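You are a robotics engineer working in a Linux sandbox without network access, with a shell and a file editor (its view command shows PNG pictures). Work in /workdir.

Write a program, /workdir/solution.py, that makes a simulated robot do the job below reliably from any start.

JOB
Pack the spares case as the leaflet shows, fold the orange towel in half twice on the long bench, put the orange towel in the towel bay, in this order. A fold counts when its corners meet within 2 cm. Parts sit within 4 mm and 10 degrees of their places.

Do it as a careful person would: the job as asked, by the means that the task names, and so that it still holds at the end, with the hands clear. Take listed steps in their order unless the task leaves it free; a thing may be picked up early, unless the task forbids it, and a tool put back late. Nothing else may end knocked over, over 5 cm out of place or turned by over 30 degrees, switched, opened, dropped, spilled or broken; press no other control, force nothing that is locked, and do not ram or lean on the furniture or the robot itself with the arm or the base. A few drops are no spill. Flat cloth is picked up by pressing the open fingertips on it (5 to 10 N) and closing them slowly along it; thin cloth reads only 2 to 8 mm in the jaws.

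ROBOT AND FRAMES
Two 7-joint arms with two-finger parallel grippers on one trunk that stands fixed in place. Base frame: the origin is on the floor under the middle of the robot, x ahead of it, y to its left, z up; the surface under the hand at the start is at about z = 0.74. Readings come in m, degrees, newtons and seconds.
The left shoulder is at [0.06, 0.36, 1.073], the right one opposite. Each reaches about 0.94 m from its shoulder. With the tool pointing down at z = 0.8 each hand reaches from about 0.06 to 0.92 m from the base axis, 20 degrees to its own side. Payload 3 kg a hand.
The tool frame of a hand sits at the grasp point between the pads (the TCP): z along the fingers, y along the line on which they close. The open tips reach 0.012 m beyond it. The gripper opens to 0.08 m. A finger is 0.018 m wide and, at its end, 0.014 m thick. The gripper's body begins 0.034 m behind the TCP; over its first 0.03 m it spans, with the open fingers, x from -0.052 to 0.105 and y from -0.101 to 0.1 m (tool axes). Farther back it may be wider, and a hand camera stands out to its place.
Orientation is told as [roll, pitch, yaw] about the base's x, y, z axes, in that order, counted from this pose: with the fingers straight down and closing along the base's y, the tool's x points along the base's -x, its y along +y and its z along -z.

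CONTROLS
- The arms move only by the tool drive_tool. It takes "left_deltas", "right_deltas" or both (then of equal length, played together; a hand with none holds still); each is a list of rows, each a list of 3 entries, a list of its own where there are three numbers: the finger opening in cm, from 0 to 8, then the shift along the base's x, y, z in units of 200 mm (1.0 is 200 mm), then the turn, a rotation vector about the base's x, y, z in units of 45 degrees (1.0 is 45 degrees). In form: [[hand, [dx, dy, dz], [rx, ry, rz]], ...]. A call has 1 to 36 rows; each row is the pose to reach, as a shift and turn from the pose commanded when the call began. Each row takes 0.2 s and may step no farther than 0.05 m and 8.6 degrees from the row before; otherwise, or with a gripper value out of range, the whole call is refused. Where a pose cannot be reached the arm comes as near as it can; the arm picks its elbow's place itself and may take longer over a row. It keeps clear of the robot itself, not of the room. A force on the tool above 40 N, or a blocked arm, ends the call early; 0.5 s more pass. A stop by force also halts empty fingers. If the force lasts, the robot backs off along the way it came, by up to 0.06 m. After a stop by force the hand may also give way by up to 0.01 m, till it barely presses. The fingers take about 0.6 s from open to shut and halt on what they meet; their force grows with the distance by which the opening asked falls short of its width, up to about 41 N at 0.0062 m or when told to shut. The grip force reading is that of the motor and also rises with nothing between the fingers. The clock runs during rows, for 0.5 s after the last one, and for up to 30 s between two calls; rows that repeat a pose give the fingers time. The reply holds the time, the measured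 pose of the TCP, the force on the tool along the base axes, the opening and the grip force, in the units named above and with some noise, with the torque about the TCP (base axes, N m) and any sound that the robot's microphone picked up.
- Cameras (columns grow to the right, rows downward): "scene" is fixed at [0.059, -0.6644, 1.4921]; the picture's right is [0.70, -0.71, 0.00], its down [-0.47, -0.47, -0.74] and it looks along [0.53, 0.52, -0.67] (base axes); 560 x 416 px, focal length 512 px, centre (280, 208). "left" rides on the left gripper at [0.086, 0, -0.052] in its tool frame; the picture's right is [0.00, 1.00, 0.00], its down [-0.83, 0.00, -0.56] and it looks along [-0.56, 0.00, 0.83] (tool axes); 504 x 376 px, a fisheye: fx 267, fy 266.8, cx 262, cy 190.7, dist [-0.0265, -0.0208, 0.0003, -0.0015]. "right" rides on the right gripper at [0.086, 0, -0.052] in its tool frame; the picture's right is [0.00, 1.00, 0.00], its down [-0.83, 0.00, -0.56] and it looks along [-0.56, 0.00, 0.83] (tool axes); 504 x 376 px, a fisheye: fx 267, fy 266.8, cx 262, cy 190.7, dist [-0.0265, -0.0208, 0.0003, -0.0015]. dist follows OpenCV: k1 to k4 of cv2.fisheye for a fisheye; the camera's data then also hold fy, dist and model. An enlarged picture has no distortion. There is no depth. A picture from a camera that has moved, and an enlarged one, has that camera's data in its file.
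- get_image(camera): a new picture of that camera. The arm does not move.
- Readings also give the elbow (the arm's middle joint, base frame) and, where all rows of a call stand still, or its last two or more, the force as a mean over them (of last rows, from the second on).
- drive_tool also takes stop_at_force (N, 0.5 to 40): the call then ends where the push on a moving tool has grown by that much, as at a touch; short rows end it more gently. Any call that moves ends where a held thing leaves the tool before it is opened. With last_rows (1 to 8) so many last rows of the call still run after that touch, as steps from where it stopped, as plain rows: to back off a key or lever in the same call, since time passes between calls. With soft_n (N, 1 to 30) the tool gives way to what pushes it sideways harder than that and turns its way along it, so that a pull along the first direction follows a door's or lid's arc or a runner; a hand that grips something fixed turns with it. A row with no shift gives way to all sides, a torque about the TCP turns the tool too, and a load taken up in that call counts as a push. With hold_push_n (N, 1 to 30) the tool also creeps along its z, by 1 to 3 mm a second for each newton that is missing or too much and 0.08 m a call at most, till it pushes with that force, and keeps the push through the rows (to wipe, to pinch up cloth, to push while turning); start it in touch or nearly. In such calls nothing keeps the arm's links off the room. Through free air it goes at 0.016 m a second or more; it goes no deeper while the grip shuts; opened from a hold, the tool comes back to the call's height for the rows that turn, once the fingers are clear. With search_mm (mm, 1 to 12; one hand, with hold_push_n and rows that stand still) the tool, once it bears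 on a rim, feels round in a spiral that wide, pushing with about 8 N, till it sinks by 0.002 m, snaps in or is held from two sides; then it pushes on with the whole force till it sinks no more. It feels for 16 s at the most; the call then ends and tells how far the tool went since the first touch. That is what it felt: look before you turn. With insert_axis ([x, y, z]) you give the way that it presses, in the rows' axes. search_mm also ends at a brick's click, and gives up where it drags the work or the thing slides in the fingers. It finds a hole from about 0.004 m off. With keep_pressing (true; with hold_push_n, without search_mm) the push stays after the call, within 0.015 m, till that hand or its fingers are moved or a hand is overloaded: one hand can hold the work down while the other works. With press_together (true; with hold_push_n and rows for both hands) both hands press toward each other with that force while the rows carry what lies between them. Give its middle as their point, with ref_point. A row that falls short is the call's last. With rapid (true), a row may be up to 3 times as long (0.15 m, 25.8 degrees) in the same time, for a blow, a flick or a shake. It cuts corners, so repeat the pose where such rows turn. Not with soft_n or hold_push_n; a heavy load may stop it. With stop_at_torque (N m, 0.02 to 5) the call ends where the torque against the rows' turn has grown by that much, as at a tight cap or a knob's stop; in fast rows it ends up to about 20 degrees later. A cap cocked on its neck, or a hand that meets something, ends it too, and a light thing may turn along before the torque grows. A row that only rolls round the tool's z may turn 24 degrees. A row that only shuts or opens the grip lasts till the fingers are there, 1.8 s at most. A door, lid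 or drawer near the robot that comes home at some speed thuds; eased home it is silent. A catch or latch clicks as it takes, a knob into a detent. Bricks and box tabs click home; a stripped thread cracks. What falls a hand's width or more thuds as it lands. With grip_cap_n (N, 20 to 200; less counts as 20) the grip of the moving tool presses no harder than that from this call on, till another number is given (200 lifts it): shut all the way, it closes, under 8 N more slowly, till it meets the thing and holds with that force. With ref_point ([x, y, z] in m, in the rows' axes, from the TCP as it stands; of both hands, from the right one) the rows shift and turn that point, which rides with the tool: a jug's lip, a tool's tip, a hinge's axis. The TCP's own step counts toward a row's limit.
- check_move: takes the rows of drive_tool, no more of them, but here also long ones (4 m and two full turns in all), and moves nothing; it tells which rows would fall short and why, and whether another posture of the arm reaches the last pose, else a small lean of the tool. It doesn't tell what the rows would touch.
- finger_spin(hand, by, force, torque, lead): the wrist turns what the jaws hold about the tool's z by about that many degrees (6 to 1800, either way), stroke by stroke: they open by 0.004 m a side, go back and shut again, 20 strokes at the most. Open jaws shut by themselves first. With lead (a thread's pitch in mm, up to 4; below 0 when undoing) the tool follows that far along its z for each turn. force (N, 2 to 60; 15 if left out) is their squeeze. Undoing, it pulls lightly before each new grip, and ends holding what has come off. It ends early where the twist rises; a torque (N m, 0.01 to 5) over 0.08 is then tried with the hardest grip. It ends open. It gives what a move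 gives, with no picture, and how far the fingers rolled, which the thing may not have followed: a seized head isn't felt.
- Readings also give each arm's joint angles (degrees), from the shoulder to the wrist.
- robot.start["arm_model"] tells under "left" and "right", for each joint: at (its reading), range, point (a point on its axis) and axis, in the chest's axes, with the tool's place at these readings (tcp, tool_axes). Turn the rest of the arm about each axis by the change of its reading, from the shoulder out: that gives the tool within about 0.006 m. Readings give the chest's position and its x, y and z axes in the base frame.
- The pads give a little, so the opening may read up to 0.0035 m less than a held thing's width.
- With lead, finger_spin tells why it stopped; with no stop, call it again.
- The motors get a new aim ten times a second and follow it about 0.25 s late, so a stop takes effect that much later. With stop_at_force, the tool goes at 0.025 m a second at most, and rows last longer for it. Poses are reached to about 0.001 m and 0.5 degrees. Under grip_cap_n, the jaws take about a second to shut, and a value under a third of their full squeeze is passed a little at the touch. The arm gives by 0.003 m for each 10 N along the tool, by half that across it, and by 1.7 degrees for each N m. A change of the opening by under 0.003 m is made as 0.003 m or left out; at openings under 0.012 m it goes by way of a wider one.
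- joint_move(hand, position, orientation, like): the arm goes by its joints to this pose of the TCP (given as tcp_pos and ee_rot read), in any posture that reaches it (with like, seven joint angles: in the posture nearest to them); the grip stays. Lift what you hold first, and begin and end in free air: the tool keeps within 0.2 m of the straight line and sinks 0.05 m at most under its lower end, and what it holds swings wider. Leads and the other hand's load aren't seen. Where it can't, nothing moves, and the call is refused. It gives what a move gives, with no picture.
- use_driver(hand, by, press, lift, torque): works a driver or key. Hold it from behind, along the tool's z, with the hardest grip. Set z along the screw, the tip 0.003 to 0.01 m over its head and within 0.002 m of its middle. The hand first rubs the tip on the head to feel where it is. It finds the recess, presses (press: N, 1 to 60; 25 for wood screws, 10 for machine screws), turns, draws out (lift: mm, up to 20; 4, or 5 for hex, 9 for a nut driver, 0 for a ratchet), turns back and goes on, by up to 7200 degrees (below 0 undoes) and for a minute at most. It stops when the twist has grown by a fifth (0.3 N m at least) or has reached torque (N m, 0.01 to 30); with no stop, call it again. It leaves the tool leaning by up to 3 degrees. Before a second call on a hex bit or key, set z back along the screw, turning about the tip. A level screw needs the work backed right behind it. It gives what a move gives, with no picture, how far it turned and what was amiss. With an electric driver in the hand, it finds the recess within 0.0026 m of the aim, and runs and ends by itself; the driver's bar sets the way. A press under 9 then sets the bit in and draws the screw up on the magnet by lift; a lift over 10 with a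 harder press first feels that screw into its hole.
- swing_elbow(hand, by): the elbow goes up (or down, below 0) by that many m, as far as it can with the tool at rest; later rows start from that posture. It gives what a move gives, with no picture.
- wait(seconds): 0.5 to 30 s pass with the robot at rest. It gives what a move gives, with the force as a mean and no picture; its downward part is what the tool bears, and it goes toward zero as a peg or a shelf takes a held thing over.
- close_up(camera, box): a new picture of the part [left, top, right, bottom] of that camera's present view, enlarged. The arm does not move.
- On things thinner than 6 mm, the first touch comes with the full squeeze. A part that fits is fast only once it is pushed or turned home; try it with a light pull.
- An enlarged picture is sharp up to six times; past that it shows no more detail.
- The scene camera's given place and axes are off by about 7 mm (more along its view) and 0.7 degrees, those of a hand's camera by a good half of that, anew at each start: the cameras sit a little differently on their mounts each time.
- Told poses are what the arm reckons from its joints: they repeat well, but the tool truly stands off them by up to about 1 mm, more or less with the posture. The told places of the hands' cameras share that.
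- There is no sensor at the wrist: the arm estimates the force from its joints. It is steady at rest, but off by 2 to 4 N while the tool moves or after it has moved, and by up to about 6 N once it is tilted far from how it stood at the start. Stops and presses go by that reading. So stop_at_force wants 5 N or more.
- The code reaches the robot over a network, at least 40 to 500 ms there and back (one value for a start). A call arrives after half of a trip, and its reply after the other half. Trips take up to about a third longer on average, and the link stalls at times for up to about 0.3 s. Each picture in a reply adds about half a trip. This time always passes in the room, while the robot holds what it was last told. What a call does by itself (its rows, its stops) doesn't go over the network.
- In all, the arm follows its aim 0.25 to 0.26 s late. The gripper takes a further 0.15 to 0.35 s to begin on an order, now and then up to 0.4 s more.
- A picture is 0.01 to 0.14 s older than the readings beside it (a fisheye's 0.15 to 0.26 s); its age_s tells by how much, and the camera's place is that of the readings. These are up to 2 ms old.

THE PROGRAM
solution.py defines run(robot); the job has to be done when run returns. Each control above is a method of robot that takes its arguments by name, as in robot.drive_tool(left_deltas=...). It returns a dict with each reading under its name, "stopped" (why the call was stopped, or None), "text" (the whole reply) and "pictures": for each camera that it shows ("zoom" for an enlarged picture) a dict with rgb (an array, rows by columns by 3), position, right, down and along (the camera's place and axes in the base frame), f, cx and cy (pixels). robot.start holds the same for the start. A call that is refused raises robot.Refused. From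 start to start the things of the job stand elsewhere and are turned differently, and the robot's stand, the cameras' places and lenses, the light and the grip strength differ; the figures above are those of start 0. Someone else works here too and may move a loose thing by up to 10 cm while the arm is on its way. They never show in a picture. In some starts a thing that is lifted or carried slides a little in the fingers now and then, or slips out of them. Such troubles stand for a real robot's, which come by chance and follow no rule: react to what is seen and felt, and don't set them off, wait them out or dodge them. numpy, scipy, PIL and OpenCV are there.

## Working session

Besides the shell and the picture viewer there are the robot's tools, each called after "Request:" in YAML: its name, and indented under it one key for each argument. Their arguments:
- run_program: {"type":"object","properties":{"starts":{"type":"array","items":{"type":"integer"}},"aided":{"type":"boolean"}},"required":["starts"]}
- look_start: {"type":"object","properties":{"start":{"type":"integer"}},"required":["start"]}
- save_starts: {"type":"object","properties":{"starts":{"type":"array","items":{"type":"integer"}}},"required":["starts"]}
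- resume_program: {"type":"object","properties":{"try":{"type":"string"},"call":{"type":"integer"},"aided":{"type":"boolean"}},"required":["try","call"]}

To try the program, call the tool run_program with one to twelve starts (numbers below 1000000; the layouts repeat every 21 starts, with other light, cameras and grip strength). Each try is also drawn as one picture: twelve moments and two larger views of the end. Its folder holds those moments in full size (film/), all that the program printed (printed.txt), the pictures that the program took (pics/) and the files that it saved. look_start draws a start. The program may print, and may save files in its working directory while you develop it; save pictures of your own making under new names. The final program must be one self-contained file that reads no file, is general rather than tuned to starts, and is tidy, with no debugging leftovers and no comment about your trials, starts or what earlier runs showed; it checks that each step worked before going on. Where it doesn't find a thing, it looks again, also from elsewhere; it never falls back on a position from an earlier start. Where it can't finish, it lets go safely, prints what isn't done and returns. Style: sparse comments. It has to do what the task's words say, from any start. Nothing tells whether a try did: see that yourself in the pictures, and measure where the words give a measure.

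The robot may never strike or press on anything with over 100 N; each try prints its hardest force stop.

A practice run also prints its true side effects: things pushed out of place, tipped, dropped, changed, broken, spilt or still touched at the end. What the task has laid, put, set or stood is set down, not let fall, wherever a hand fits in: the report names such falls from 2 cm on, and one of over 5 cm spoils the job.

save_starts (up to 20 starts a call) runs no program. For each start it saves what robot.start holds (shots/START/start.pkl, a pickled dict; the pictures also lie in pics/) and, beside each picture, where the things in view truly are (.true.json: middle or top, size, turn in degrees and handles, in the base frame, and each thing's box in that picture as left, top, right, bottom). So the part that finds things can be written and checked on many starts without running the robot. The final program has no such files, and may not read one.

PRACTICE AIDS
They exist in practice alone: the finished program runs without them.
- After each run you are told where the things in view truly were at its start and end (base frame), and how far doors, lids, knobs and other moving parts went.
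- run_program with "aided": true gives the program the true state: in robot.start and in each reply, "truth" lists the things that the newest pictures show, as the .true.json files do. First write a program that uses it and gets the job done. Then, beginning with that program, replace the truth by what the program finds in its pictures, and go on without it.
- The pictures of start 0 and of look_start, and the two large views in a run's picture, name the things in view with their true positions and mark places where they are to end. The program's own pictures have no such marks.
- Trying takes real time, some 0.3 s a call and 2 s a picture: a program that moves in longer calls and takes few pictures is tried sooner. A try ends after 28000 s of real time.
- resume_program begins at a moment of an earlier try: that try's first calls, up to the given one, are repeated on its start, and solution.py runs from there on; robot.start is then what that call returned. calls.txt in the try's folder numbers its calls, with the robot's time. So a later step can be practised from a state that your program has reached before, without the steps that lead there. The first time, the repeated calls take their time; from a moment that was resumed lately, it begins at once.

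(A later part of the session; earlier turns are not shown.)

```bash
cd /workdir && wc -l src/*.py && cat src/70_towel.py
```

```text
   448 src/00_core.py
    87 src/10_edges.py
    40 src/12_colours.py
    57 src/15_calibrate.py
   205 src/20_shapes.py
    73 src/30_site.py
   195 src/35_survey.py
   273 src/40_finding.py
   265 src/50_planning.py
   338 src/55_packing.py
   223 src/60_cloth.py
   526 src/70_towel.py
    50 src/90_job.py
  2780 total
# ---------------------------------------------------------------- handling the towel

class Nip(NamedTuple):
    """How an edge is gathered into the jaws, and how far beyond them it falls when they open."""
    opening: float
    inset: float
    roll: float
    dip: float
    press: float
    least: float
    lead: float
    height: float
    throw: float

    def arc(self, edge, goal, way, R, roll):
        """Tool poses: open on the edge, shut, seven on the way over, and open again."""
        t = np.linspace(0, 1, 7)[:, None]
        spot = at(edge + self.inset * way, BENCH + 0.018)
        shut = spot + (self.opening / 2 - 0.005) * way
        start, end = shut + self.lead * way + 0.027 * UP, at(goal - self.throw * way, BENCH + self.height)
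        over = start + (0.3 - 0.3 * np.cos(np.pi * t) + 0.4 * t) * (end - start) + 0.062 * np.sin(np.pi * t) * UP
        rolls = np.r_[self.roll, self.roll + self.dip, np.linspace(self.roll, roll, 7), roll]
        return (np.r_[[spot, shut], over, [end + 0.019 * way + 0.0105 * UP]],
                turn(np.radians(rolls)[:, None] * np.cross(UP, way)) @ R)


ONE_LAYER = Nip(opening=0.05, inset=0.022, roll=-3, dip=-5, press=8, least=0.002, lead=0.025, height=0.036, throw=0.049)
TWO_LAYERS = Nip(opening=0.06, inset=0.025, roll=-8, dip=-11, press=12, least=0.0055, lead=0.012, height=0.044, throw=0.03)


class Towel:
    """Spreads the towel, folds it twice and stows it.

    In the second fold the outer layer has the longer way round, by LAG. The first fold is made askew by about
    half of that, so that the four tips end up as close together as they can.
    """
    LAG, SKEW = 0.023, 0.009
    # How the lower layer slides in the first fold, and how its tip creeps while the towel is carried.
    SLIDE, CREEP = np.array([0, -0.006]), np.array([0.003, 0])
    # How far back and how high the hands go to lay the towel. A step back on landing keeps the held hem from tucking under.
    TRAIL = (0.295, 0.265), (0.245, 0.2), (0.18, 0.167), (0.018, 0.042), (0.03, 0.022), (0, 0.021)

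    def __init__(self, rig, site):
        self.rig, self.site, self.place = rig, site, site.towel.mean(0)
        self.obstacles = site.obstacles()
        # Spots where the jaws got no hold since the towel was last lifted, and spots that a hand did not get to.
        self.missed, self.barred = [], []
        # The ways to the open end and to the open side of the folded towel, and to the hem that it was last laid by.
        self.ways, self.hem = None, -site.bench.axes[:, 1]
        self.home, self.line = self.find_home()

    def look(self, layers=1):
        rig, reach = self.rig, {1: 0.24, 2: 0.2, 4: 0.15}[layers]
        for _ in range(3):
            middle, plans = at(self.place, BENCH), []
            for hand in SIDE:
                yaw = heading(middle - SHOULDER[hand])
                eyes = middle + np.array([[-0.13, -0.07, 0], [-0.13, 0.07, 0], [-0.03, 0, 0]]) @ spin(yaw).T
                eyes[:, 2] += 0.13 + 1.1 * reach
                plans.append((max(viewpoint(hand, eye, middle, yaw)[1] for eye in eyes) + 0.05 * SIDE[hand], hand, eyes))
            _, hand, eyes = min(plans, key=lambda plan: plan[0])
            rig.park(OTHER[hand])
            views = []
            for eye in eyes:
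                rig.face(hand, eye, middle)
                views.append(rig.look(hand, middle, reach))
            cloth = Cloth(views, middle, 0.7 * layers * LAYER)
            self.place = cloth.centre
            if cloth.whole:
                break
            reach = 0.27
        return cloth

    def cost(self, hand, p, R, opening):
        """For stacks of poses: the strain, or more than 1 where the hand would touch something."""
        gap = hand_gaps(p, R, opening, self.obstacles).min(1)
        return np.maximum(strain(hand, p, R), 1 + (0.006 - gap) / 0.02)

    def pinch_pose(self, hand, spot, yaws, width, pitches=(0, -8, 8, 16)):
        """The easiest way to set a hand on a spot, with its cost."""
        options = list(itertools.product(yaws, pitches))
        R = np.array([tool(*option) for option in options])
        p = at(spot, BENCH + LAYER) - TIP * R[..., 2]
        cost = np.maximum(self.cost(hand, p, R, width), 1.5 + self.site.bench.distance(spot) / 0.02)
        best = np.argmin(np.maximum(cost, 0.5) + [0.006 * abs(pitch - pitches[0]) for _, pitch in options])
        return (p[best], R[best]), cost[best]

    def pinch_poses(self, holds, width):
        """Poses for two hands at (spot, direction to the other hand) and whether the hands swap them, or None."""
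        swap = 1 if holds[0][0][1] > holds[1][0][1] else -1
        chord = swap * (holds[0][0] - holds[1][0])
        pitches = (0, -8, 8, 16) if norm(chord) > 0.15 else (-8, -15)
        found = [self.pinch_pose(hand, spot, [heading(way)], width, pitches)
                 for hand, (spot, way) in zip(SIDE, holds[::swap])]
        poses, costs = zip(*found)
        if max(costs) < 0.9 and arms_apart(*poses) > 0.045 and abs(heading(chord) - 90) < 56 and norm(chord) > 0.12:
            return dict(zip(SIDE, poses)), swap
        return None

    def approach(self, poses, width, *heights):
        """Bring open hands down over their poses; whether they got there."""
        rig = self.rig
        rig.park(*[hand for hand in SIDE if hand not in poses])
        if len(poses) > 1:
            rig.gather(poses, width)
        stops = {hand: [rig.over(hand), (at(p, SAFE), eased(hand, at(p, SAFE), R))] + [(p + z * UP, R) for z in heights]
                 for hand, (p, R) in poses.items()}
        stopped = rig.move_both(stops, width)
        if stopped:
            self.barred += [p for p, _ in poses.values()]
            rig.park(*poses)
        return not stopped

    def shut_on(self, rows, press):
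        """Play rows that shut the jaws while they press; where a jolt ends them early, go on from there."""
        rig = self.rig
        for _ in range(4):
            if not rig.drive(rows, hold_push_n=press):
                return
            done = min(sum(g > rig.opening(hand) + 0.002 for _, _, g in rows[hand]) for hand in rows)
            rows = {hand: [(at(p, rig.pose(hand)[0][2]), R, min(g, rig.opening(hand)))
                           for p, R, g in poses[done:done + 1] * 3 + poses[done:]] for hand, poses in rows.items()}

    def lift(self, poses, width, least, by):
        """Lift the shut hands a little; unless each holds enough cloth, put it down again. Whether they hold it."""
        rig = self.rig
        starts = {hand: (rig.pose(hand)[0], R) for hand, (_, R) in poses.items()}
        rig.move_both({hand: [(p + by, R)] for hand, (p, R) in starts.items()}, grip=0, rest=2)
        empty = [hand for hand in poses if rig.opening(hand) < least]
        if empty:
            self.missed += [poses[hand][0] for hand in empty]
            rig.move_both({hand: [(p + LAYER * UP, R)] for hand, (p, R) in starts.items()})
            self.release(poses, width)
        else:
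            self.missed = []
        return not empty

    def pinch(self, poses, width, thickness, press=7, least=0.002):
        """Press the fingertips on the cloth, close them along it and lift; whether every hand holds it."""
        rig = self.rig
        if not self.approach(poses, width, thickness + 0.015):
            return False
        for hand, (p, R) in poses.items():
            for _ in range(3):
                rig.move(hand, (p - 0.015 * UP, R), stop_at_force=6, pace=0.3)
                if rig.pose(hand)[0][2] < p[2] + thickness:
                    break
        openings = np.r_[[width] * 3, np.arange(width, 0.016, -0.006), [0] * 4]
        self.shut_on({hand: [(*rig.pose(hand), g) for g in openings] for hand in poses}, press)
        return self.lift(poses, width, least, 0.025 * UP)

    def release(self, hands, width):
        rig = self.rig
        rig.set_grip(hands, list(np.linspace(0.012, width, 4)) + [width] * 2)
        rig.move_both({hand: [rig.over(hand)] for hand in hands})

    def unpinch(self, hands, way, width, press):
        """Open the jaws on the cloth with the rear fingers at rest, so that the front ones draw the ridge flat."""
        rig = self.rig
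        shut = max(rig.opening(hand) for hand in hands) + 0.003
        openings = np.r_[[0] * 3, np.arange(width, shut + 0.004, -0.006)[::-1], width, width]
        shifts = np.maximum(np.r_[0, openings[:-1]] - shut, 0) / 2
        rig.drive({hand: [(rig.pose(hand)[0] + shift * way, rig.pose(hand)[1], g) for shift, g in zip(shifts, openings)]
                   for hand in hands}, hold_push_n=press)
        rig.move_both({hand: [rig.over(hand)] for hand in hands})

    def hold_poses(self, middle, line, span):
        """Both hands on a line, with their cameras outward."""
        poses = {}
        for hand, side in SIDE.items():
            p = middle + side * span / 2 * bearing(line)
            poses[hand] = p, eased(hand, p, tool(line + 90 + 90 * side, -10 * (span < 0.15)))
        return poses

    def lay_end(self, sense, span, width, length, run, hands=SIDE):
        """Where the hands end, and the heading of their line, to lay a cloth of this size near its folding place."""
        spots, options = self.site.spots(), []
        shape = np.array([[x, y, 0] for x in np.linspace(0.015 - length - run, 0.04, 7)
                          for y in np.linspace(-width / 2, width / 2, 7)])
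        slack = np.clip(0.015 - shape[:, 0] - length, 0, None) * 0.6
        for line in self.line + np.array([0, -12, 12]):
            way, load, apart = bearing(line - 90 * sense), 0, 1
            room = (self.site.room(spots[:, None] + shape @ spin(heading(way)).T) + slack).min(1)
            for back, rise, leans in ((0, 0.02, [0]), (length + run, length, [-12, 0, 20])):
                poses = {hand: (spots + rise * UP + SIDE[hand] * span / 2 * bearing(line) - back * way,
                                tool(line + 90 + 90 * SIDE[hand])) for hand in hands}
                for hand, (p, R) in poses.items():
                    load = np.maximum(load, np.min([strain(hand, p, leaning(hand, p, R, by)) for by in leans], axis=0))
                if span > 0.16:
                    apart = np.minimum(apart, arms_apart(*poses.values()))
            astray = norm(spots - (length / 2 - 0.028) * way - self.home) + 0.002 * abs(line - self.line)
            score = (np.minimum(room, 0.01) - 0.3 * np.maximum(load - 0.8, 0) - 25 * np.maximum(0.06 - apart, 0) ** 2
                     - 0.25 * astray)
            for i in np.argsort(-score)[:30]:
                poses = self.hold_poses(spots[i] + 0.022 * UP, line, span)
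                cost = max(self.cost(hand, poses[hand][0][None], poses[hand][1][None], 0.04)[0] for hand in hands)
                options.append((score[i] - (cost > 1), spots[i], line))
        return max(options, key=lambda option: option[0])[1:]

    def lay(self, sense, span):
        """Lift the cloth between both hands and draw it out on the bench, sideways to their line."""
        rig, drop, run = self.rig, 0.245, 0.05
        end, line = self.lay_end(sense, span, EDGE, drop, run)
        left, right = (rig.pose(hand)[0] for hand in SIDE)
        middle, line0, span0 = (left + right) / 2, heading(left - right), norm(left - right)
        way, top = bearing(line - 90 * sense), BENCH + drop + 0.045

        def through(stops, **options):
            poses = [self.hold_poses(*stop) for stop in stops]
            return rig.move_both({hand: [pose[hand] for pose in poses] for hand in SIDE}, **options)

        start, lifted = at(end - (drop + run) * way, top), at(middle, BENCH + 0.205)
        stops = [(at(lifted + t * (start - lifted), top), line0 + t * (line - line0), span0) for t in np.linspace(0.2, 1, 5)]
        if not through([(lifted, line0, span0)] + stops, rest=2) and span > span0 + 0.004:
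            through([(start, line, max(span - 0.015, span0)), (start, line, span)], stop_at_force=9, pace=0.4)
        holding = [hand for hand in SIDE if rig.opening(hand) > 0.0015]
        if len(holding) < 2:
            self.place = middle
            rig.park(*[hand for hand in SIDE if hand not in holding])
            for hand in holding:
                self.trail(hand)
            return
        span = norm(rig.pose("left")[0] - rig.pose("right")[0])
        stops = [(at(end - back * way, BENCH + height), line, span) for back, height in self.TRAIL]
        if through(stops, rest=2) and through(stops[-3:]):
            rig.move_both({hand: [(at(rig.pose(hand)[0], BENCH + 0.022), rig.pose(hand)[1])] for hand in SIDE},
                          stop_at_force=8)
        self.unpinch(SIDE, way, 0.044, 5)
        self.place, self.hem = end - 0.095 * way, way

    def trail(self, hand):
        """Lift the cloth with one hand and draw it out on the bench."""
        rig = self.rig
        end, line = self.lay_end(-1, 0, 0.2, 0.35, 0, [hand])
        way, yaw = bearing(line + 90), min(line, line - 180, key=lambda yaw: abs(wrap(yaw + 45 * SIDE[hand])))
        stops = [at(end - back * way, BENCH + height) for back, height in
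                 ((0.2, 0.39), (0.35, 0.38), (0.29, 0.28), (0.14, 0.12), (-0.02, 0.045), (0, 0.024))]
        stops = [(p, eased(hand, p, tool(yaw))) for p in stops]
        p, R = rig.over(hand, BENCH + 0.33 if self.site.case.distance(rig.pose(hand)[0]) < 0 else SAFE)
        if rig.move(hand, (p, eased(hand, p, R)), *stops, rest=2) and rig.opening(hand) > 0.0015:
            rig.move(hand, *stops[-3:], stop_at_force=10)
        self.place = at(rig.pose(hand)[0], BENCH) - 0.17 * way * (rig.opening(hand) > 0.0015)
        self.release([hand], 0.045)

    # Spreading

    def edge_holds(self, cloth):
        """Pairs of spots on one edge of the towel, most promising first, with the length of cloth between them."""
        plans = []
        for a, b in itertools.permutations([corner for corner in cloth.corners if corner.score > 0.12], 2):
            chord = b.point - a.point
            if 0.13 < norm(chord) < EDGE + 0.025:
                skew = max(angle(a.ways[0], chord), angle(b.ways[1], -chord))
                promise = np.sqrt(a.score * b.score) * (0.6 + norm(chord) / EDGE) / (1 + (skew / 50) ** 2)
                plans.append((promise, [a.hold(0), b.hold(1)], EDGE - 2 * INSET))
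        for corner, k in itertools.product(cloth.corners, (0, 1)):
            length = min(corner.lengths[k], EDGE)
            if length > 0.135:
                end = corner.point + (length - 0.02) * corner.ways[k]
                end = cloth.outline[norm(cloth.outline - end).argmin()]
                along = unit(end - corner.point)
< truncated lines 277-290 >
...olds(cloth):
            plan = self.pinch_poses(holds, 0.04)
            if plan:
                (poses, swap), spots = plan, [spot for spot, _ in holds]
                if self.pinch(poses, 0.04, max(cloth.read(cloth.height, spots).max(), 0) + 0.002):
                    self.lay(-swap, max(span, norm(spots[0] - spots[1])))
                return True
        return False

    def spread_by_tip(self, cloth):
        """Hang the towel from one point and draw it out, which bares the corner farthest from there."""
        holds = [(corner.score, *corner.hold(k)) for corner in cloth.corners if corner.score > 0.1 for k in (0, 1)]
        for point in cloth.outline[::15]:
            inward = unit(cloth.centre - point)
            holds.append((0, point + 0.036 * inward, spin(45 * len(self.missed)) @ inward))
        options = []
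        for (score, spot, way), hand in itertools.product(holds, SIDE):
            pose, cost = self.pinch_pose(hand, spot, heading(way) + np.array([0, 180]), 0.042)
            worth = score + 3 * norm(spot - cloth.centre) - max(cost, 0.5) - 5 * (cost > 0.9) - 0.5 * self.misses(spot)
            options.append((worth, hand, pose))
        worth, hand, pose = max(options, key=lambda option: option[0])
        if worth < -3:
            raise Trouble("the towel lies out of reach")
        if self.pinch({hand: pose}, 0.042, max(cloth.read(cloth.height, pose[0]), 0) + 0.012):
            self.trail(hand)

    def draw_out(self, cloth, corners=None):
        """One step toward a flat towel; by the corners of its top layer, if these are known."""
        cloth.corners = corners or cloth.corners
        if not self.spread_by_edge(cloth):
            self.spread_by_tip(cloth)

    def spread(self):
        """Returns the plan of the folds, once the towel lies flat where there is room for them."""
        for _ in range(16):
            cloth = self.look()
            corners = cloth.square()
            if corners is not None and self.site.room(corners).min() > -0.01:
                cost, plan = self.plan_folds(corners, cloth.outline)
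                if cost < 1.1:
                    return plan
            self.draw_out(cloth)
        raise Trouble("the towel does not come to lie flat")

    # Folding

    def best_arc(self, hand, nip, edge, goal, way, cameras):
        """The cost and the poses of the easiest way for a hand to turn an edge over."""
        options = list(itertools.product(cameras, (0, -11, -22), (30, 22)))
        p, R = map(np.array, zip(*[nip.arc(edge, goal, way, tool(heading(-camera), pitch), roll)
                                   for camera, pitch, roll in options]))
        # A straight wrist can bend on a little the other way.
        load = np.minimum(strain(hand, p, R), strain(hand, p, leaning(hand, p, R, -20)) - 0.05).max(1)
        low = [0, 1, 2, -2, -1]
        gap = [hand_gaps(ps[low], Rs[low], nip.opening, self.obstacles).min() for ps, Rs in zip(p, R)]
        cost = np.maximum(load, 1 + (0.005 - np.array(gap)) / 0.03) + 0.1 * max(self.misses(p[0, 0]) - 2, 0)
        rank = np.maximum(cost, 0.6) + [0.004 * -pitch + 0.02 * (30 - roll) for _, pitch, roll in options]
        best = np.argmin(rank + (cost > 1))
        return max(cost[best], min(rank[best], 1)), (p[best], R[best])

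    def first_fold(self, tips, goals, open_end, outline):
        """The cost and the arcs of laying an edge on the opposite one; both are given from left to right."""
        way = unit((goals - tips).sum(0))
        left, costs, arcs = np.cross(UP, way) * np.sign(way[0]), [], {}
        for (hand, side), tip, goal in zip(SIDE.items(), tips, goals):
            inset = -0.03 * side * left
            cost, arcs[hand] = self.best_arc(hand, ONE_LAYER, onto(outline, tip + inset, way),
                                             goal + inset + self.SKEW * open_end, way, [side * left])
            costs.append(cost)
        return max(*costs, 1.09 - arms_apart(*arcs.values()).min() / 0.15), arcs

    def second_fold(self, tip, goal, open_side, outline):
        """The cost and the arc of turning one end of the strip over, so that its lower tip lands on a goal."""
        way = unit(goal - tip)
        inset = -0.06 * np.cross(UP, way) * np.sign(np.cross(UP, way) @ open_side)
        edge = onto(outline, tip + inset, way)
        plans = [(*self.best_arc(hand, TWO_LAYERS, edge, goal + inset, way, [inset, -inset]), hand) for hand in SIDE]
        cost, arc, hand = min(plans, key=lambda plan: plan[0])
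        return cost, {hand: arc}

    def plan_folds(self, corners, outline):
        """The cost of the best way to fold the flat towel; its first arcs and the tips that these lay the edge on."""
        plans = []
        for k in range(4):
            goals, tips = np.roll(corners, k, axis=0)[[[0, 1], [3, 2]]]
            if goals[0, 1] < goals[1, 1]:
                goals, tips = goals[::-1], tips[::-1]
            if abs(heading(goals[0] - goals[1]) - 90) < 56:
                # The hem that the towel was laid by may be wavy, and then it falls too far.
                wavy = 0.04 * (angle(tips[0] - goals[0], self.hem) < 45)
                for stay, move in (goals, goals[::-1]):
                    first, arcs = self.first_fold(tips, goals, unit(stay - move), outline)
                    second, _ = self.second_fold(move, stay, goals[0] - tips[0], outline)
                    cost = max(first, second, 0.8) + 0.05 * min(first, second) + wavy
                    plans.append((cost, (arcs, np.array([stay, move]))))
        return min(plans, key=lambda plan: plan[0], default=(np.inf, None))

    def find_home(self):
        """The best place for the flat towel, and the heading of its edges from right to left."""
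        def effort(option, errors):
            cost, spot, line = option
            squares = [Slab(spot + error, line, [EDGE / 2] * 2) for error in errors]
            return 0.6 * cost + np.mean([self.plan_folds(square.corners(BENCH)[[0, 2, 6, 4]], square.border(BENCH))[0]
                                         for square in squares])

        spots, options = self.site.spots(0.012), []
        for line in wrap(self.site.bench.yaw + np.array([180, 170, 190, 160, 200])):
            room = self.site.room(spots[:, None] + Slab([0, 0], line, [EDGE / 2] * 2).border(0, 0.03)).min(1)
            cost = 12 * np.maximum(0.035 - room, 0) + 3 * np.abs(spots[:, 0] - 0.54) + 0.005 * abs(line - 90)
            options += [(cost[i], spots[i], line) for i in np.argsort(cost + 0.5 * np.abs(spots[:, 1]))[:40:4]]
        options = sorted(options, key=lambda option: option[0])[:24]
        options = sorted(options, key=lambda option: effort(option, np.zeros((1, 3))))[:6]
        return min(options, key=lambda option: effort(option, offsets(0.008, 2)))[1:]

    def turn_over(self, nip, arcs):
        """Gather an edge into the jaws, carry it over and let it fall forward; whether the jaws got hold of it."""
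        rig = self.rig
        poses = {hand: (p[0], R[0]) for hand, (p, R) in arcs.items()}
        if not self.approach(poses, nip.opening, 0.03, 0.012):
            return False
        # The hands follow as they close, so that the inner fingers stay where they are.
        openings = np.r_[[nip.opening] * 6, np.arange(nip.opening, 0.016, -0.006), [0] * 4]
        shares = np.minimum((nip.opening - np.r_[nip.opening, openings[:-1]]) / (nip.opening - 0.01), 1)
        self.shut_on({hand: [(p[0] + 0.006 * UP + t * (p[1] - p[0]),
                              turn(min(1.25 * t, 1) ** 1.5 * turn_between(R[0], R[1])) @ R[0], g)
                             for t, g in zip(shares, openings)] for hand, (p, R) in arcs.items()}, nip.press)
        if not self.lift(poses, nip.opening, nip.least, np.mean([p[2] - p[1] for p, _ in arcs.values()], axis=0)):
            return False
        rig.move_both({hand: list(zip(p[3:-1], R[3:-1])) for hand, (p, R) in arcs.items()}, rest=1)
        openings = np.r_[np.linspace(0.014, 0.05, 5), 0.05, 0.05]
        shares = np.r_[0, (openings[:-1] - 0.008) / 0.042]
        rig.drive({hand: [(p[-2] + t * (p[-1] - p[-2]), R[-1], g) for t, g in zip(shares, openings)]
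                   for hand, (p, R) in arcs.items()})
        rig.move_both({hand: [(p[-1] + 0.07 * UP, R[-1])] for hand, (p, R) in arcs.items()})
        return True

    # The tips, from the lowest in the folded towel to the topmost, are reckoned along its two ways.

    def corner_tips(self, cloth, ways, level, expected):
        """Look straight down on the corner that two ways point to; returns its tips."""
        hand = cloth.views[0].hand
        spot = at(cloth.outline[(cloth.outline @ ways.sum(0)).argmax()] - 0.005 * ways.sum(0), BENCH + level)
        self.rig.face(hand, spot + 0.25 * UP, spot)
        return cloth.tips(self.rig.look(hand, spot, 0.08), ways, level, expected)

    def top_corner(self, tip, inset, sign=1):
        ways = self.ways * [[-sign], [-1]]
        return Corner(tip @ self.ways + inset * ways.sum(0), ways)

    def strip_tips(self, cloth, lower):
        """Where the strip's four tips lie, given where the lower ones were."""
        stay, move = (self.corner_tips(cloth, self.ways * np.c_[sign], 1.5 * LAYER, lambda top: [tip * sign]) * sign
                      for tip, sign in zip(lower, ([1, 1], [-1, 1])))
        return np.r_[stay, move[::-1]]

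    def folded(self, strip):
        """Where the tips of the strip are to lie after the second fold."""
        apart = (strip[2] - strip[3]) * [-1, 1] + [self.LAG, 0]
        middle = (strip[0] + self.CREEP / 2 + strip[1]) / 2
        return np.array([strip[0], strip[1], middle + apart / 2, middle - apart / 2])

    def stack_tips(self, cloth, tips, fixed, level):
        """Where the folded towel's tips lie, given how they should; the lowest few are taken to be in their places."""
        return self.corner_tips(cloth, self.ways, level + 3.5 * LAYER,
                                lambda top: np.r_[tips[:fixed], tips[fixed:3] - tips[3] + top])

    def gap(self, tips, creep=1):
        """The widest gap between the tips, now or after the lowest has crept."""
        tips = np.r_[tips, [tips[0] + creep * self.CREEP]]
        return max(norm(tips[:4] - tips[:4, None]).max(), norm(tips[1:] - tips[1:, None]).max())

    def fold_twice(self, tolerance):
        """Returns the picture of the folded towel and its tips, or None if the folds did not come off."""
        arcs, lower = self.spread()
        open_end = unit(lower[0] - lower[1])
        self.ways = np.array([open_end, np.cross(UP, open_end) * np.sign(np.cross(UP, open_end) @ (lower[0] - self.place))])
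        if not self.turn_over(ONE_LAYER, arcs):
            self.home, self.line = self.find_home()
            return None
        self.place = lower.mean(0) - EDGE / 4 * self.ways[1]
        for _ in range(3):
            cloth = self.look(2)
            strip = self.strip_tips(cloth, lower @ self.ways.T + self.SLIDE)
            tips = self.folded(strip)
            if not cloth.oblong(EDGE / 2, EDGE) or self.gap(tips) > tolerance:
                self.draw_out(cloth, [self.top_corner(strip[1], 0.004), self.top_corner(strip[2], 0.004, -1)])
                return None
            tip, goal = np.array([strip[3], tips[3]]) @ self.ways + BENCH * UP
            cost, arcs = self.second_fold(tip, goal, self.ways[1], cloth.outline)
            if cost < 1.15 and self.turn_over(TWO_LAYERS, arcs):
                break
        self.place = lower[0] - EDGE / 4 * self.ways.sum(0)
        cloth = self.look(4)
        tips = self.stack_tips(cloth, tips, 2, 0)
        if not cloth.oblong(EDGE / 2, EDGE / 2) or self.gap(tips) > tolerance:
            self.draw_out(cloth, [self.top_corner(tips[3], 0.011)])
            return None
        return cloth, tips

    # Stowing

    def stow(self, corners):
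        """Hang the folded towel from near its spine and trail it into the bay; whether the jaws got hold of it.

        Both fingers must press on all four layers, away from the stiff folded edges, or the lowest slips out.
        """
        rig, case, (back, open_side), plans = self.rig, self.site.case, self.ways, []
        spine, bay = corners[np.argsort(corners @ back)[:2]].mean(0), case.world(BAY)
        spots = spine + np.array([[0.057, 0.021], [0.068, 0.008]]) @ self.ways
        aside = 0.016 * open_side @ np.cross(UP, back)
        trail = np.array([[x, aside, z] for x, z in
                          ((0.1, 0.16), (0.095, 0.118), (0.07, 0.088), (0.04, 0.068), (0.01, 0.053), (-0.01, 0.045))])
        for hand, side, pitch in itertools.product(SIDE, (90, -90), range(-32, 33, 8)):
            grabs = [self.pinch_pose(hand, spot, [heading(back) + side], 0.08, [pitch]) for spot in spots]
            pose, cost = min(grabs, key=lambda grab: 9 * (grab[1] > 1.1) + self.misses(grab[0][0], 0.008))
            for yaw, roll in itertools.product(case.yaw + np.array([0, 90, 180, 270]), range(-24, 25, 12)):
                R = turn(np.radians(roll) * bearing(yaw + 90)) @ tool(yaw + side, pitch)
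                path = bay + trail @ spin(yaw).T
                load = max(cost, self.cost(hand, path, np.tile(R, (len(path), 1, 1)), 0.08).max(), 0.6)
                effort = abs(pitch) / 150 + abs(roll) / 60 + rows_needed(hand, pose, (path[0], R)) / 400
                if load < 1.15:
                    plans.append((load + effort + (load > 0.95), hand, pose, [(p, R) for p in path], yaw))
        if not plans:
            raise Trouble("there is no room to take the folded towel")
        _, hand, pose, stops, yaw = min(plans, key=lambda plan: plan[0])
        if not self.pinch({hand: pose}, 0.08, 5 * LAYER, 10, 0.012 if self.missed[1:] else 0.016):
            return False
        lifted = [(at(pose[0] + ahead * back, BENCH + height), pose[1])
                  for ahead, height in ((0.03, 0.065), (0.06, 0.12), (0.06, 0.2))]
        rig.go({hand: [*lifted, (at(stops[0][0], BENCH + 0.2), stops[0][1]), stops[0]]}, pace=0.8, rest=2)
        rig.move(hand, *stops[1:], pace=0.6)
        self.release([hand], 0.08)
        self.place, self.ways = bay, self.ways @ spin(yaw - heading(back)).T
        return True

    def in_bay(self, cloth):
        return (np.abs(self.site.case.local(cloth.outline) - BAY)[:, :2] < [0.096, 0.092]).all()

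    def put_away(self, cloth, tips, tolerance):
        """Whether the folded towel has come to lie in its bay, still folded."""
        self.obstacles = self.site.obstacles()
        for _ in range(4):
            if self.stow(cloth.quad()[0]):
                tips[0] += self.CREEP
            cloth = self.look(4)
            tips = self.stack_tips(cloth, tips, 0, (FLOOR - BENCH) * self.in_bay(cloth))
            if not cloth.oblong(EDGE / 2, EDGE / 2) or self.gap(tips, 0) > tolerance:
                self.draw_out(cloth, [self.top_corner(tips[3], 0.011)])
                return False
            if self.in_bay(cloth):
                return True
        return False
```

```bash
cd /workdir && cat src/60_cloth.py && cat src/90_job.py
```

```text
# ---------------------------------------------------------------- seeing the towel

EDGE, LAYER, INSET = 0.275, 0.006, 0.02


def sides(corners):
    return norm(corners - np.roll(corners, 1, axis=0))


def onto(outline, point, way):
    """A point moved along a way onto an outline."""
    return point + (outline[norm(outline - point).argmin()] - point) @ way * way


class Corner:
    """A tip of the towel's outline: the directions and lengths of its two edges, and how like a real corner it is."""

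    def __init__(self, point, ways, lengths=(0, 0), score=1):
        self.point, self.lengths, self.score = at(point, BENCH), lengths, score
        self.ways = ways if np.cross(*ways)[2] > 0 else ways[::-1]

    def hold(self, k):
        """A spot to pinch, and the way of the edge along which the ridge is to run; it won't rise across the weave."""
        return self.point + INSET * self.ways[k] + 0.031 * self.ways[1 - k], self.ways[k]


class Cloth:
    """The towel from above: its outline, and its height over the bench from the parallax of its weave."""
    CELL, HALF, PITCH = 0.00125, 0.27, 0.002

    def __init__(self, views, middle, level):
        self.views = views
        steps = np.arange(-self.HALF, self.HALF, self.CELL)
        self.origin = middle[:2] - self.HALF
        self.xy = np.dstack(np.meshgrid(middle[0] + steps, middle[1] + steps))
        woods, weaves = [], []
        for view in views:
            pixels = view.project(self.plane(level))
            self.cast = wood_tone(view.sample(view.tone(), pixels)[view.sees(pixels)])
            wood = norm((view.tone() - self.cast)[..., :2]) < 0.1
            plain = ndimage.binary_erosion(self.orange(view), iterations=3) | ndimage.binary_erosion(wood, iterations=5)
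            grey = np.log(np.float32(view.rgb).mean(-1) + 5)
            weaves.append(np.tanh((blur(grey, 0.7) - blur(grey, 2.2)) / 0.015) * (plain & ~view.hidden))
            woods.append(wood)
        self.align([weave * self.orange(view) for weave, view in zip(weaves, views)], level)
        self.mask, self.outline = self.silhouette(views, level)
        seen = self.seen(views, level)
        self.whole = not (ndimage.binary_dilation(self.mask, iterations=3) & ~ndimage.binary_erosion(seen.any(0))).any()
        self.centre = at(self.xy[self.mask].mean(0), BENCH)
        bench = (seen & (self.laid(views, woods, level) > 0.5)).all(0)
        self.height = self.relief(weaves, ndimage.binary_erosion(bench, iterations=16))
        self.corners = self.find_corners()

    def orange(self, view):
        if "orange" not in view.maps:
            tone = view.tone() - self.cast
            view.maps["orange"] = (tone[..., 0] > 0.15) & (tone[..., 1] < 0.05) & (tone[..., 1] > -0.75)
        return view.maps["orange"]

    def plane(self, height):
        return np.dstack([self.xy, np.full(self.xy.shape[:2], BENCH + height)])

    def laid(self, views, images, level):
        """An image for each view, laid on a plane."""
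        plane = self.plane(level)
        return np.array([view.sample(np.float32(image), view.project(plane)) for view, image in zip(views, images)])

    def seen(self, views, level):
        return np.array([view.sees(view.project(self.plane(level))) for view in views])

    def silhouette(self, views, level):
        """The towel's mask and outline, if its edge lies at this level."""
        seen = self.seen(views, level)
        mask = np.uint8((seen * self.laid(views, map(self.orange, views), level)).sum(0) > 0.6 * seen.sum(0))
        mask = cv2.morphologyEx(mask, cv2.MORPH_OPEN, np.ones((3, 3)))
        contour = max(cv2.findContours(mask, cv2.RETR_EXTERNAL, cv2.CHAIN_APPROX_NONE)[0], key=cv2.contourArea, default=None)
        if contour is None or cv2.contourArea(contour) * self.CELL ** 2 < 0.002:
            raise Trouble("the towel is not in sight")
        return cv2.drawContours(0 * mask, [contour], 0, 1, -1) > 0, self.trace(self.origin + contour[:, 0] * self.CELL)

    def align(self, weaves, level):
        """Shift the cameras a little, so that the weave moves only along the lines between them."""
        views, layers = self.views, self.laid(self.views, weaves, level)
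        rows, errors = np.zeros((3, 3, 3)), []
        for row, (i, j) in zip(rows, itertools.combinations(range(3), 2)):
            match = cv2.matchTemplate(layers[i], layers[j][16:-16, 16:-16], cv2.TM_CCORR)
            match = cv2.resize(match, None, fx=5, fy=5, interpolation=cv2.INTER_CUBIC)
            shift = at((np.array(cv2.minMaxLoc(match)[3]) - 82) / 5 * self.CELL, 0)
            row[j] = unit(np.cross(UP, views[j].eye - views[i].eye))
            row[i] = -row[j]
            errors.append(shift @ row[j])
        if np.abs(errors).max() < 0.007:
            for view, shift in zip(views, np.linalg.lstsq(rows.reshape(3, 9), errors)[0].reshape(3, 3)):
                view.eye = view.eye + shift

    def trace(self, points):
        """Evenly spaced points, anticlockwise."""
        if cv2.contourArea(np.float32(points), True) < 0:
            points = points[::-1]
        points = ndimage.gaussian_filter1d(points, 1.2, axis=0, mode="wrap")
        run = np.r_[0, np.cumsum(norm(np.diff(points, axis=0)))]
        even = np.arange(0, run[-1], self.PITCH)
        return np.c_[np.interp(even, run, points[:, 0]), np.interp(even, run, points[:, 1]), np.full(len(even), BENCH)]

    def relief(self, weaves, wood):
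        levels = np.arange(-0.008, 0.052, 0.0015)
        match = []
        for level in levels:
            layers = self.laid(self.views, weaves, level)
            power = sum(layer ** 2 for layer in layers)
            agreement = blur(sum(layers) ** 2 - power, 3.2) / (blur(power, 3.2) + 0.05)
            match.append(agreement + 0.7 * blur(agreement, 8))
        match = np.array(match)
        fine = np.arange(levels[0], 0.008, 0.0002)
        on_wood = ndimage.map_coordinates(match[:, wood].sum(1), [(fine - levels[0]) / 0.0015])
        return ndimage.median_filter(levels[match.argmax(0)], 5) - fine[on_wood.argmax()]

    def read(self, grid, points):
        cells = np.rint((np.asarray(points)[..., :2] - self.origin) / self.CELL).astype(int).clip(0, len(grid) - 1)
        return grid[cells[..., 1], cells[..., 0]]

    def find_corners(self):
        line = self.outline
        ahead, behind = (unit(np.roll(line, -k, axis=0) - line) for k in (11, -11))
        tip = np.where(np.cross(ahead, behind)[:, 2] > 0, angle(ahead, behind), 180)
        corners = []
        for i in np.nonzero((tip < 128) & (tip == ndimage.minimum_filter1d(tip, 17, mode="wrap")))[0]:
            edges = [line[(i + sign * np.arange(140)) % len(line)] for sign in (1, -1)]
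            ways = [unit(side[13:20].mean(0) - side[3:8].mean(0)) for side in edges]
            point = line[i] - 0.001 * unit(ways[0] + ways[1])
            lengths, rough = [], 0
            for side, way in zip(edges, ways):
                along = unit(side[8:] - side[:-8])
                bent = angle(along[2:], unit(side[10:] - point)) > 28
                lengths.append(norm(side[(bent.argmax() if bent.any() else 130) + 6] - point))
                rough += np.abs((side[2:20] - point) @ np.cross(UP, way)).mean()
            patch = [point + a * ways[0] + b * ways[1] for a in (0.01, 0.02, 0.03) for b in (0.01, 0.02, 0.03)]
            thick = max(np.median(self.read(self.height, patch)) - 0.007, 0)
            score = np.exp(-((angle(*ways) - 90) / 20) ** 2 - (rough / 0.006) ** 2) / (1 + (thick / 0.005) ** 2)
            corners.append(Corner(point, ways, lengths, score))
        return corners

    def quad(self):
        """Corners of the four straight sides that fit the outline, and how far the outline strays from them."""
        line = self.outline[:, :2]
        box = cv2.boxPoints(cv2.minAreaRect(np.float32(line))).astype(float)
        lines = []
        for a, b in zip(box, np.roll(box, -1, axis=0)):
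            along = unit(b - a)
            run, off = (line - a) @ along / norm(b - a), np.abs((line - a) @ [-along[1], along[0]])
            near = line[(run > 0.1) & (run < 0.9) & (off < 0.03)]
            if len(near) < 10:
                return np.c_[box, np.full(4, BENCH)], 1.0
            vx, vy, x, y = cv2.fitLine(np.float32(near), cv2.DIST_L1, 0, 1e-4, 1e-3).ravel()
            lines.append([-vy, vx, vx * y - vy * x])
        lines = np.array(lines, float)
        corners = np.array([np.linalg.lstsq(lines[[i - 1, i], :2], lines[[i - 1, i], 2])[0] for i in range(4)])
        stray = max(norm(line - corners[:, None]).min(1).max(), np.abs(line @ lines[:, :2].T - lines[:, 2]).min(1).max())
        return np.c_[corners, np.full(4, BENCH)], stray

    def oblong(self, short, long):
        """Whether the outline is a fair rectangle of about this size."""
        corners, stray = self.quad()
        lengths = np.sort(sides(corners))
        return stray < 0.02 and np.abs(lengths - [short, short, long, long]).max() < 0.028

    def square(self):
        """The four tips of the towel if it lies flat, else None."""
        corners, stray = self.quad()
        if stray < 0.014 and len(self.corners) > 3:
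            tips = np.array([corner.point for corner in self.corners])
            tips = tips[norm(tips - corners[:, None]).argmin(1)]
            if norm(tips - corners).max() < 0.018 and sides(tips).min() > 0.925 * EDGE:
                return tips
        return None

    def tips(self, above, ways, level, expected):
        """The tips at the corner that two ways point to, reckoned along them, from the lowest to the topmost.

        There is a view from straight above, and the top layer should lie at a level. Tips that stick out are measured;
        the others are taken to be where they are expected, which may depend on the top one.
        """
        rim = self.silhouette([above], level)[1] @ ways.T
        near = norm(rim - rim[rim.sum(1).argmax()])
        bulge = sum(unit(rim - np.roll(rim, k, axis=0)) for k in (3, -3)).sum(1)
        shown = rim[(bulge > 0.9) & (bulge == ndimage.maximum_filter1d(bulge, 5, mode="wrap")) & (near < 0.04)] + 0.001
        rim = np.r_[rim[near < 0.032] - 0.001, shown]
        top, outer = self.top_tip(above, ways, level, rim), rim.max(0)
        own = norm(shown - top) < 0.0055
        if own.any():
            top = shown[norm(shown - top).argmin()]
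        lower = np.minimum(expected(top), outer)
        for i, k in zip(*linear_sum_assignment(norm(lower[:, None] - shown[~own]) ** 2)):
            lower[i] = shown[~own][k]
        for k in np.nonzero(outer > np.maximum(top + 0.004, lower.max(0) + 0.002))[0]:
            lower[lower[:, k].argmax(), k] = outer[k]
        return np.r_[lower, [top]]

    def top_tip(self, above, ways, level, rim):
        patch, height = np.array(list(itertools.product((0.006, 0.011, 0.016), repeat=2))), level
        for _ in range(2):
            top = rim.max(0)
            for k in (0, 1, 0):
                top[k] = rim[:, k].max()
                top[k] -= self.top_edge(above, at(top @ ways, BENCH + height), -ways[k], -ways[1 - k]) + 0.001
            height = np.median(self.read(self.height, (top - patch) @ ways)) - LAYER / 2
            height = np.clip(height, level - LAYER, level + 0.025)
        # Where too few layers lie, the top one ends farther in.
        return top - 0.04 * (np.median(self.read(self.height, (top - patch - 0.01) @ ways)) < 0.85 * level)

    def top_edge(self, above, origin, inward, along):
        """How far inward from a point the edge of the top layer lies: the first sharp line met on the way out."""
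        depths, slants = np.arange(0.052, -0.016, -0.0005), np.linspace(-0.35, 0.35, 15)
        run = np.linspace(0.006, 0.034, 40)
        points = origin + (depths[:, None] + slants[:, None, None] * run)[..., None] * inward + run[:, None] * along
        power = 0
        for view in (*self.views, above):
            tone = view.sample(view.tone(), view.project(points)).mean(2)
            fine, broad = (ndimage.gaussian_filter1d(tone, width, axis=1, order=1) for width in (1.2, 3))
            power += ndimage.maximum_filter1d(((fine - broad) ** 2).sum(-1), 3, axis=1)
        strength = np.sqrt(power.max(0))
        peaks = (strength == ndimage.maximum_filter1d(strength, 11)) & (strength > 4 * np.percentile(strength, 35))
        return max(depths[peaks & (depths < 0.043) & (depths > -0.005)], default=-0.001)
# ---------------------------------------------------------------- the job

def clear_hands(rig):
    """Set down whatever a hand still holds, and take both hands away."""
    for hand in SIDE:
        if rig.asked[hand] == 0:
            p, R = rig.pose(hand)
            if rig.opening(hand) > 0.002:
                rig.move(hand, (at(p, BENCH + 0.025), R), stop_at_force=8)
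            rig.set_grip([hand], [min(rig.opening(hand) + 0.03, 0.08)] * 3)
    rig.park(*SIDE)


def fold_and_stow(rig, site, packer):
    towel = Towel(rig, site)
    for tolerance in np.linspace(0.017, 0.021, 20):
        try:
            folded = towel.fold_twice(tolerance)
            if folded:
                packer.survey_case()
                if towel.put_away(*folded, tolerance):
                    site.towel = np.zeros((0, 3))
                    return True
        except FAULTS as trouble:
            print(f"Starting on the towel again: {trouble}.")
            clear_hands(rig)
            towel.place = look_round(rig, lambda mosaic: find_towel(mosaic, site.bench)).mean(0)
    return False


def run(robot):
    rig, parts, stowed = Rig(robot), SHAPES, False
    try:
        calibrate(rig)
        site = look_round(rig, find_site)
        packer = Packer(rig, site)
        packer.survey()
        parts = packer.pack_all()
        stowed = fold_and_stow(rig, site, packer)
        if not parts:
            packer.inspect()
            parts = packer.pack_all() if packer.unpacked() else []
    except (*FAULTS, robot.Refused) as trouble:
        print(f"Stopped: {trouble}.")
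    try:
        clear_hands(rig)
    except (*FAULTS, robot.Refused) as trouble:
        print(f"The hands may not be clear: {trouble}.")
    undone = [f"packing the {shape.name}" for shape in parts] + ["folding and stowing the towel"] * (not stowed)
    print("Not done: " + ", ".join(undone) + "." if undone else "Done.")
```

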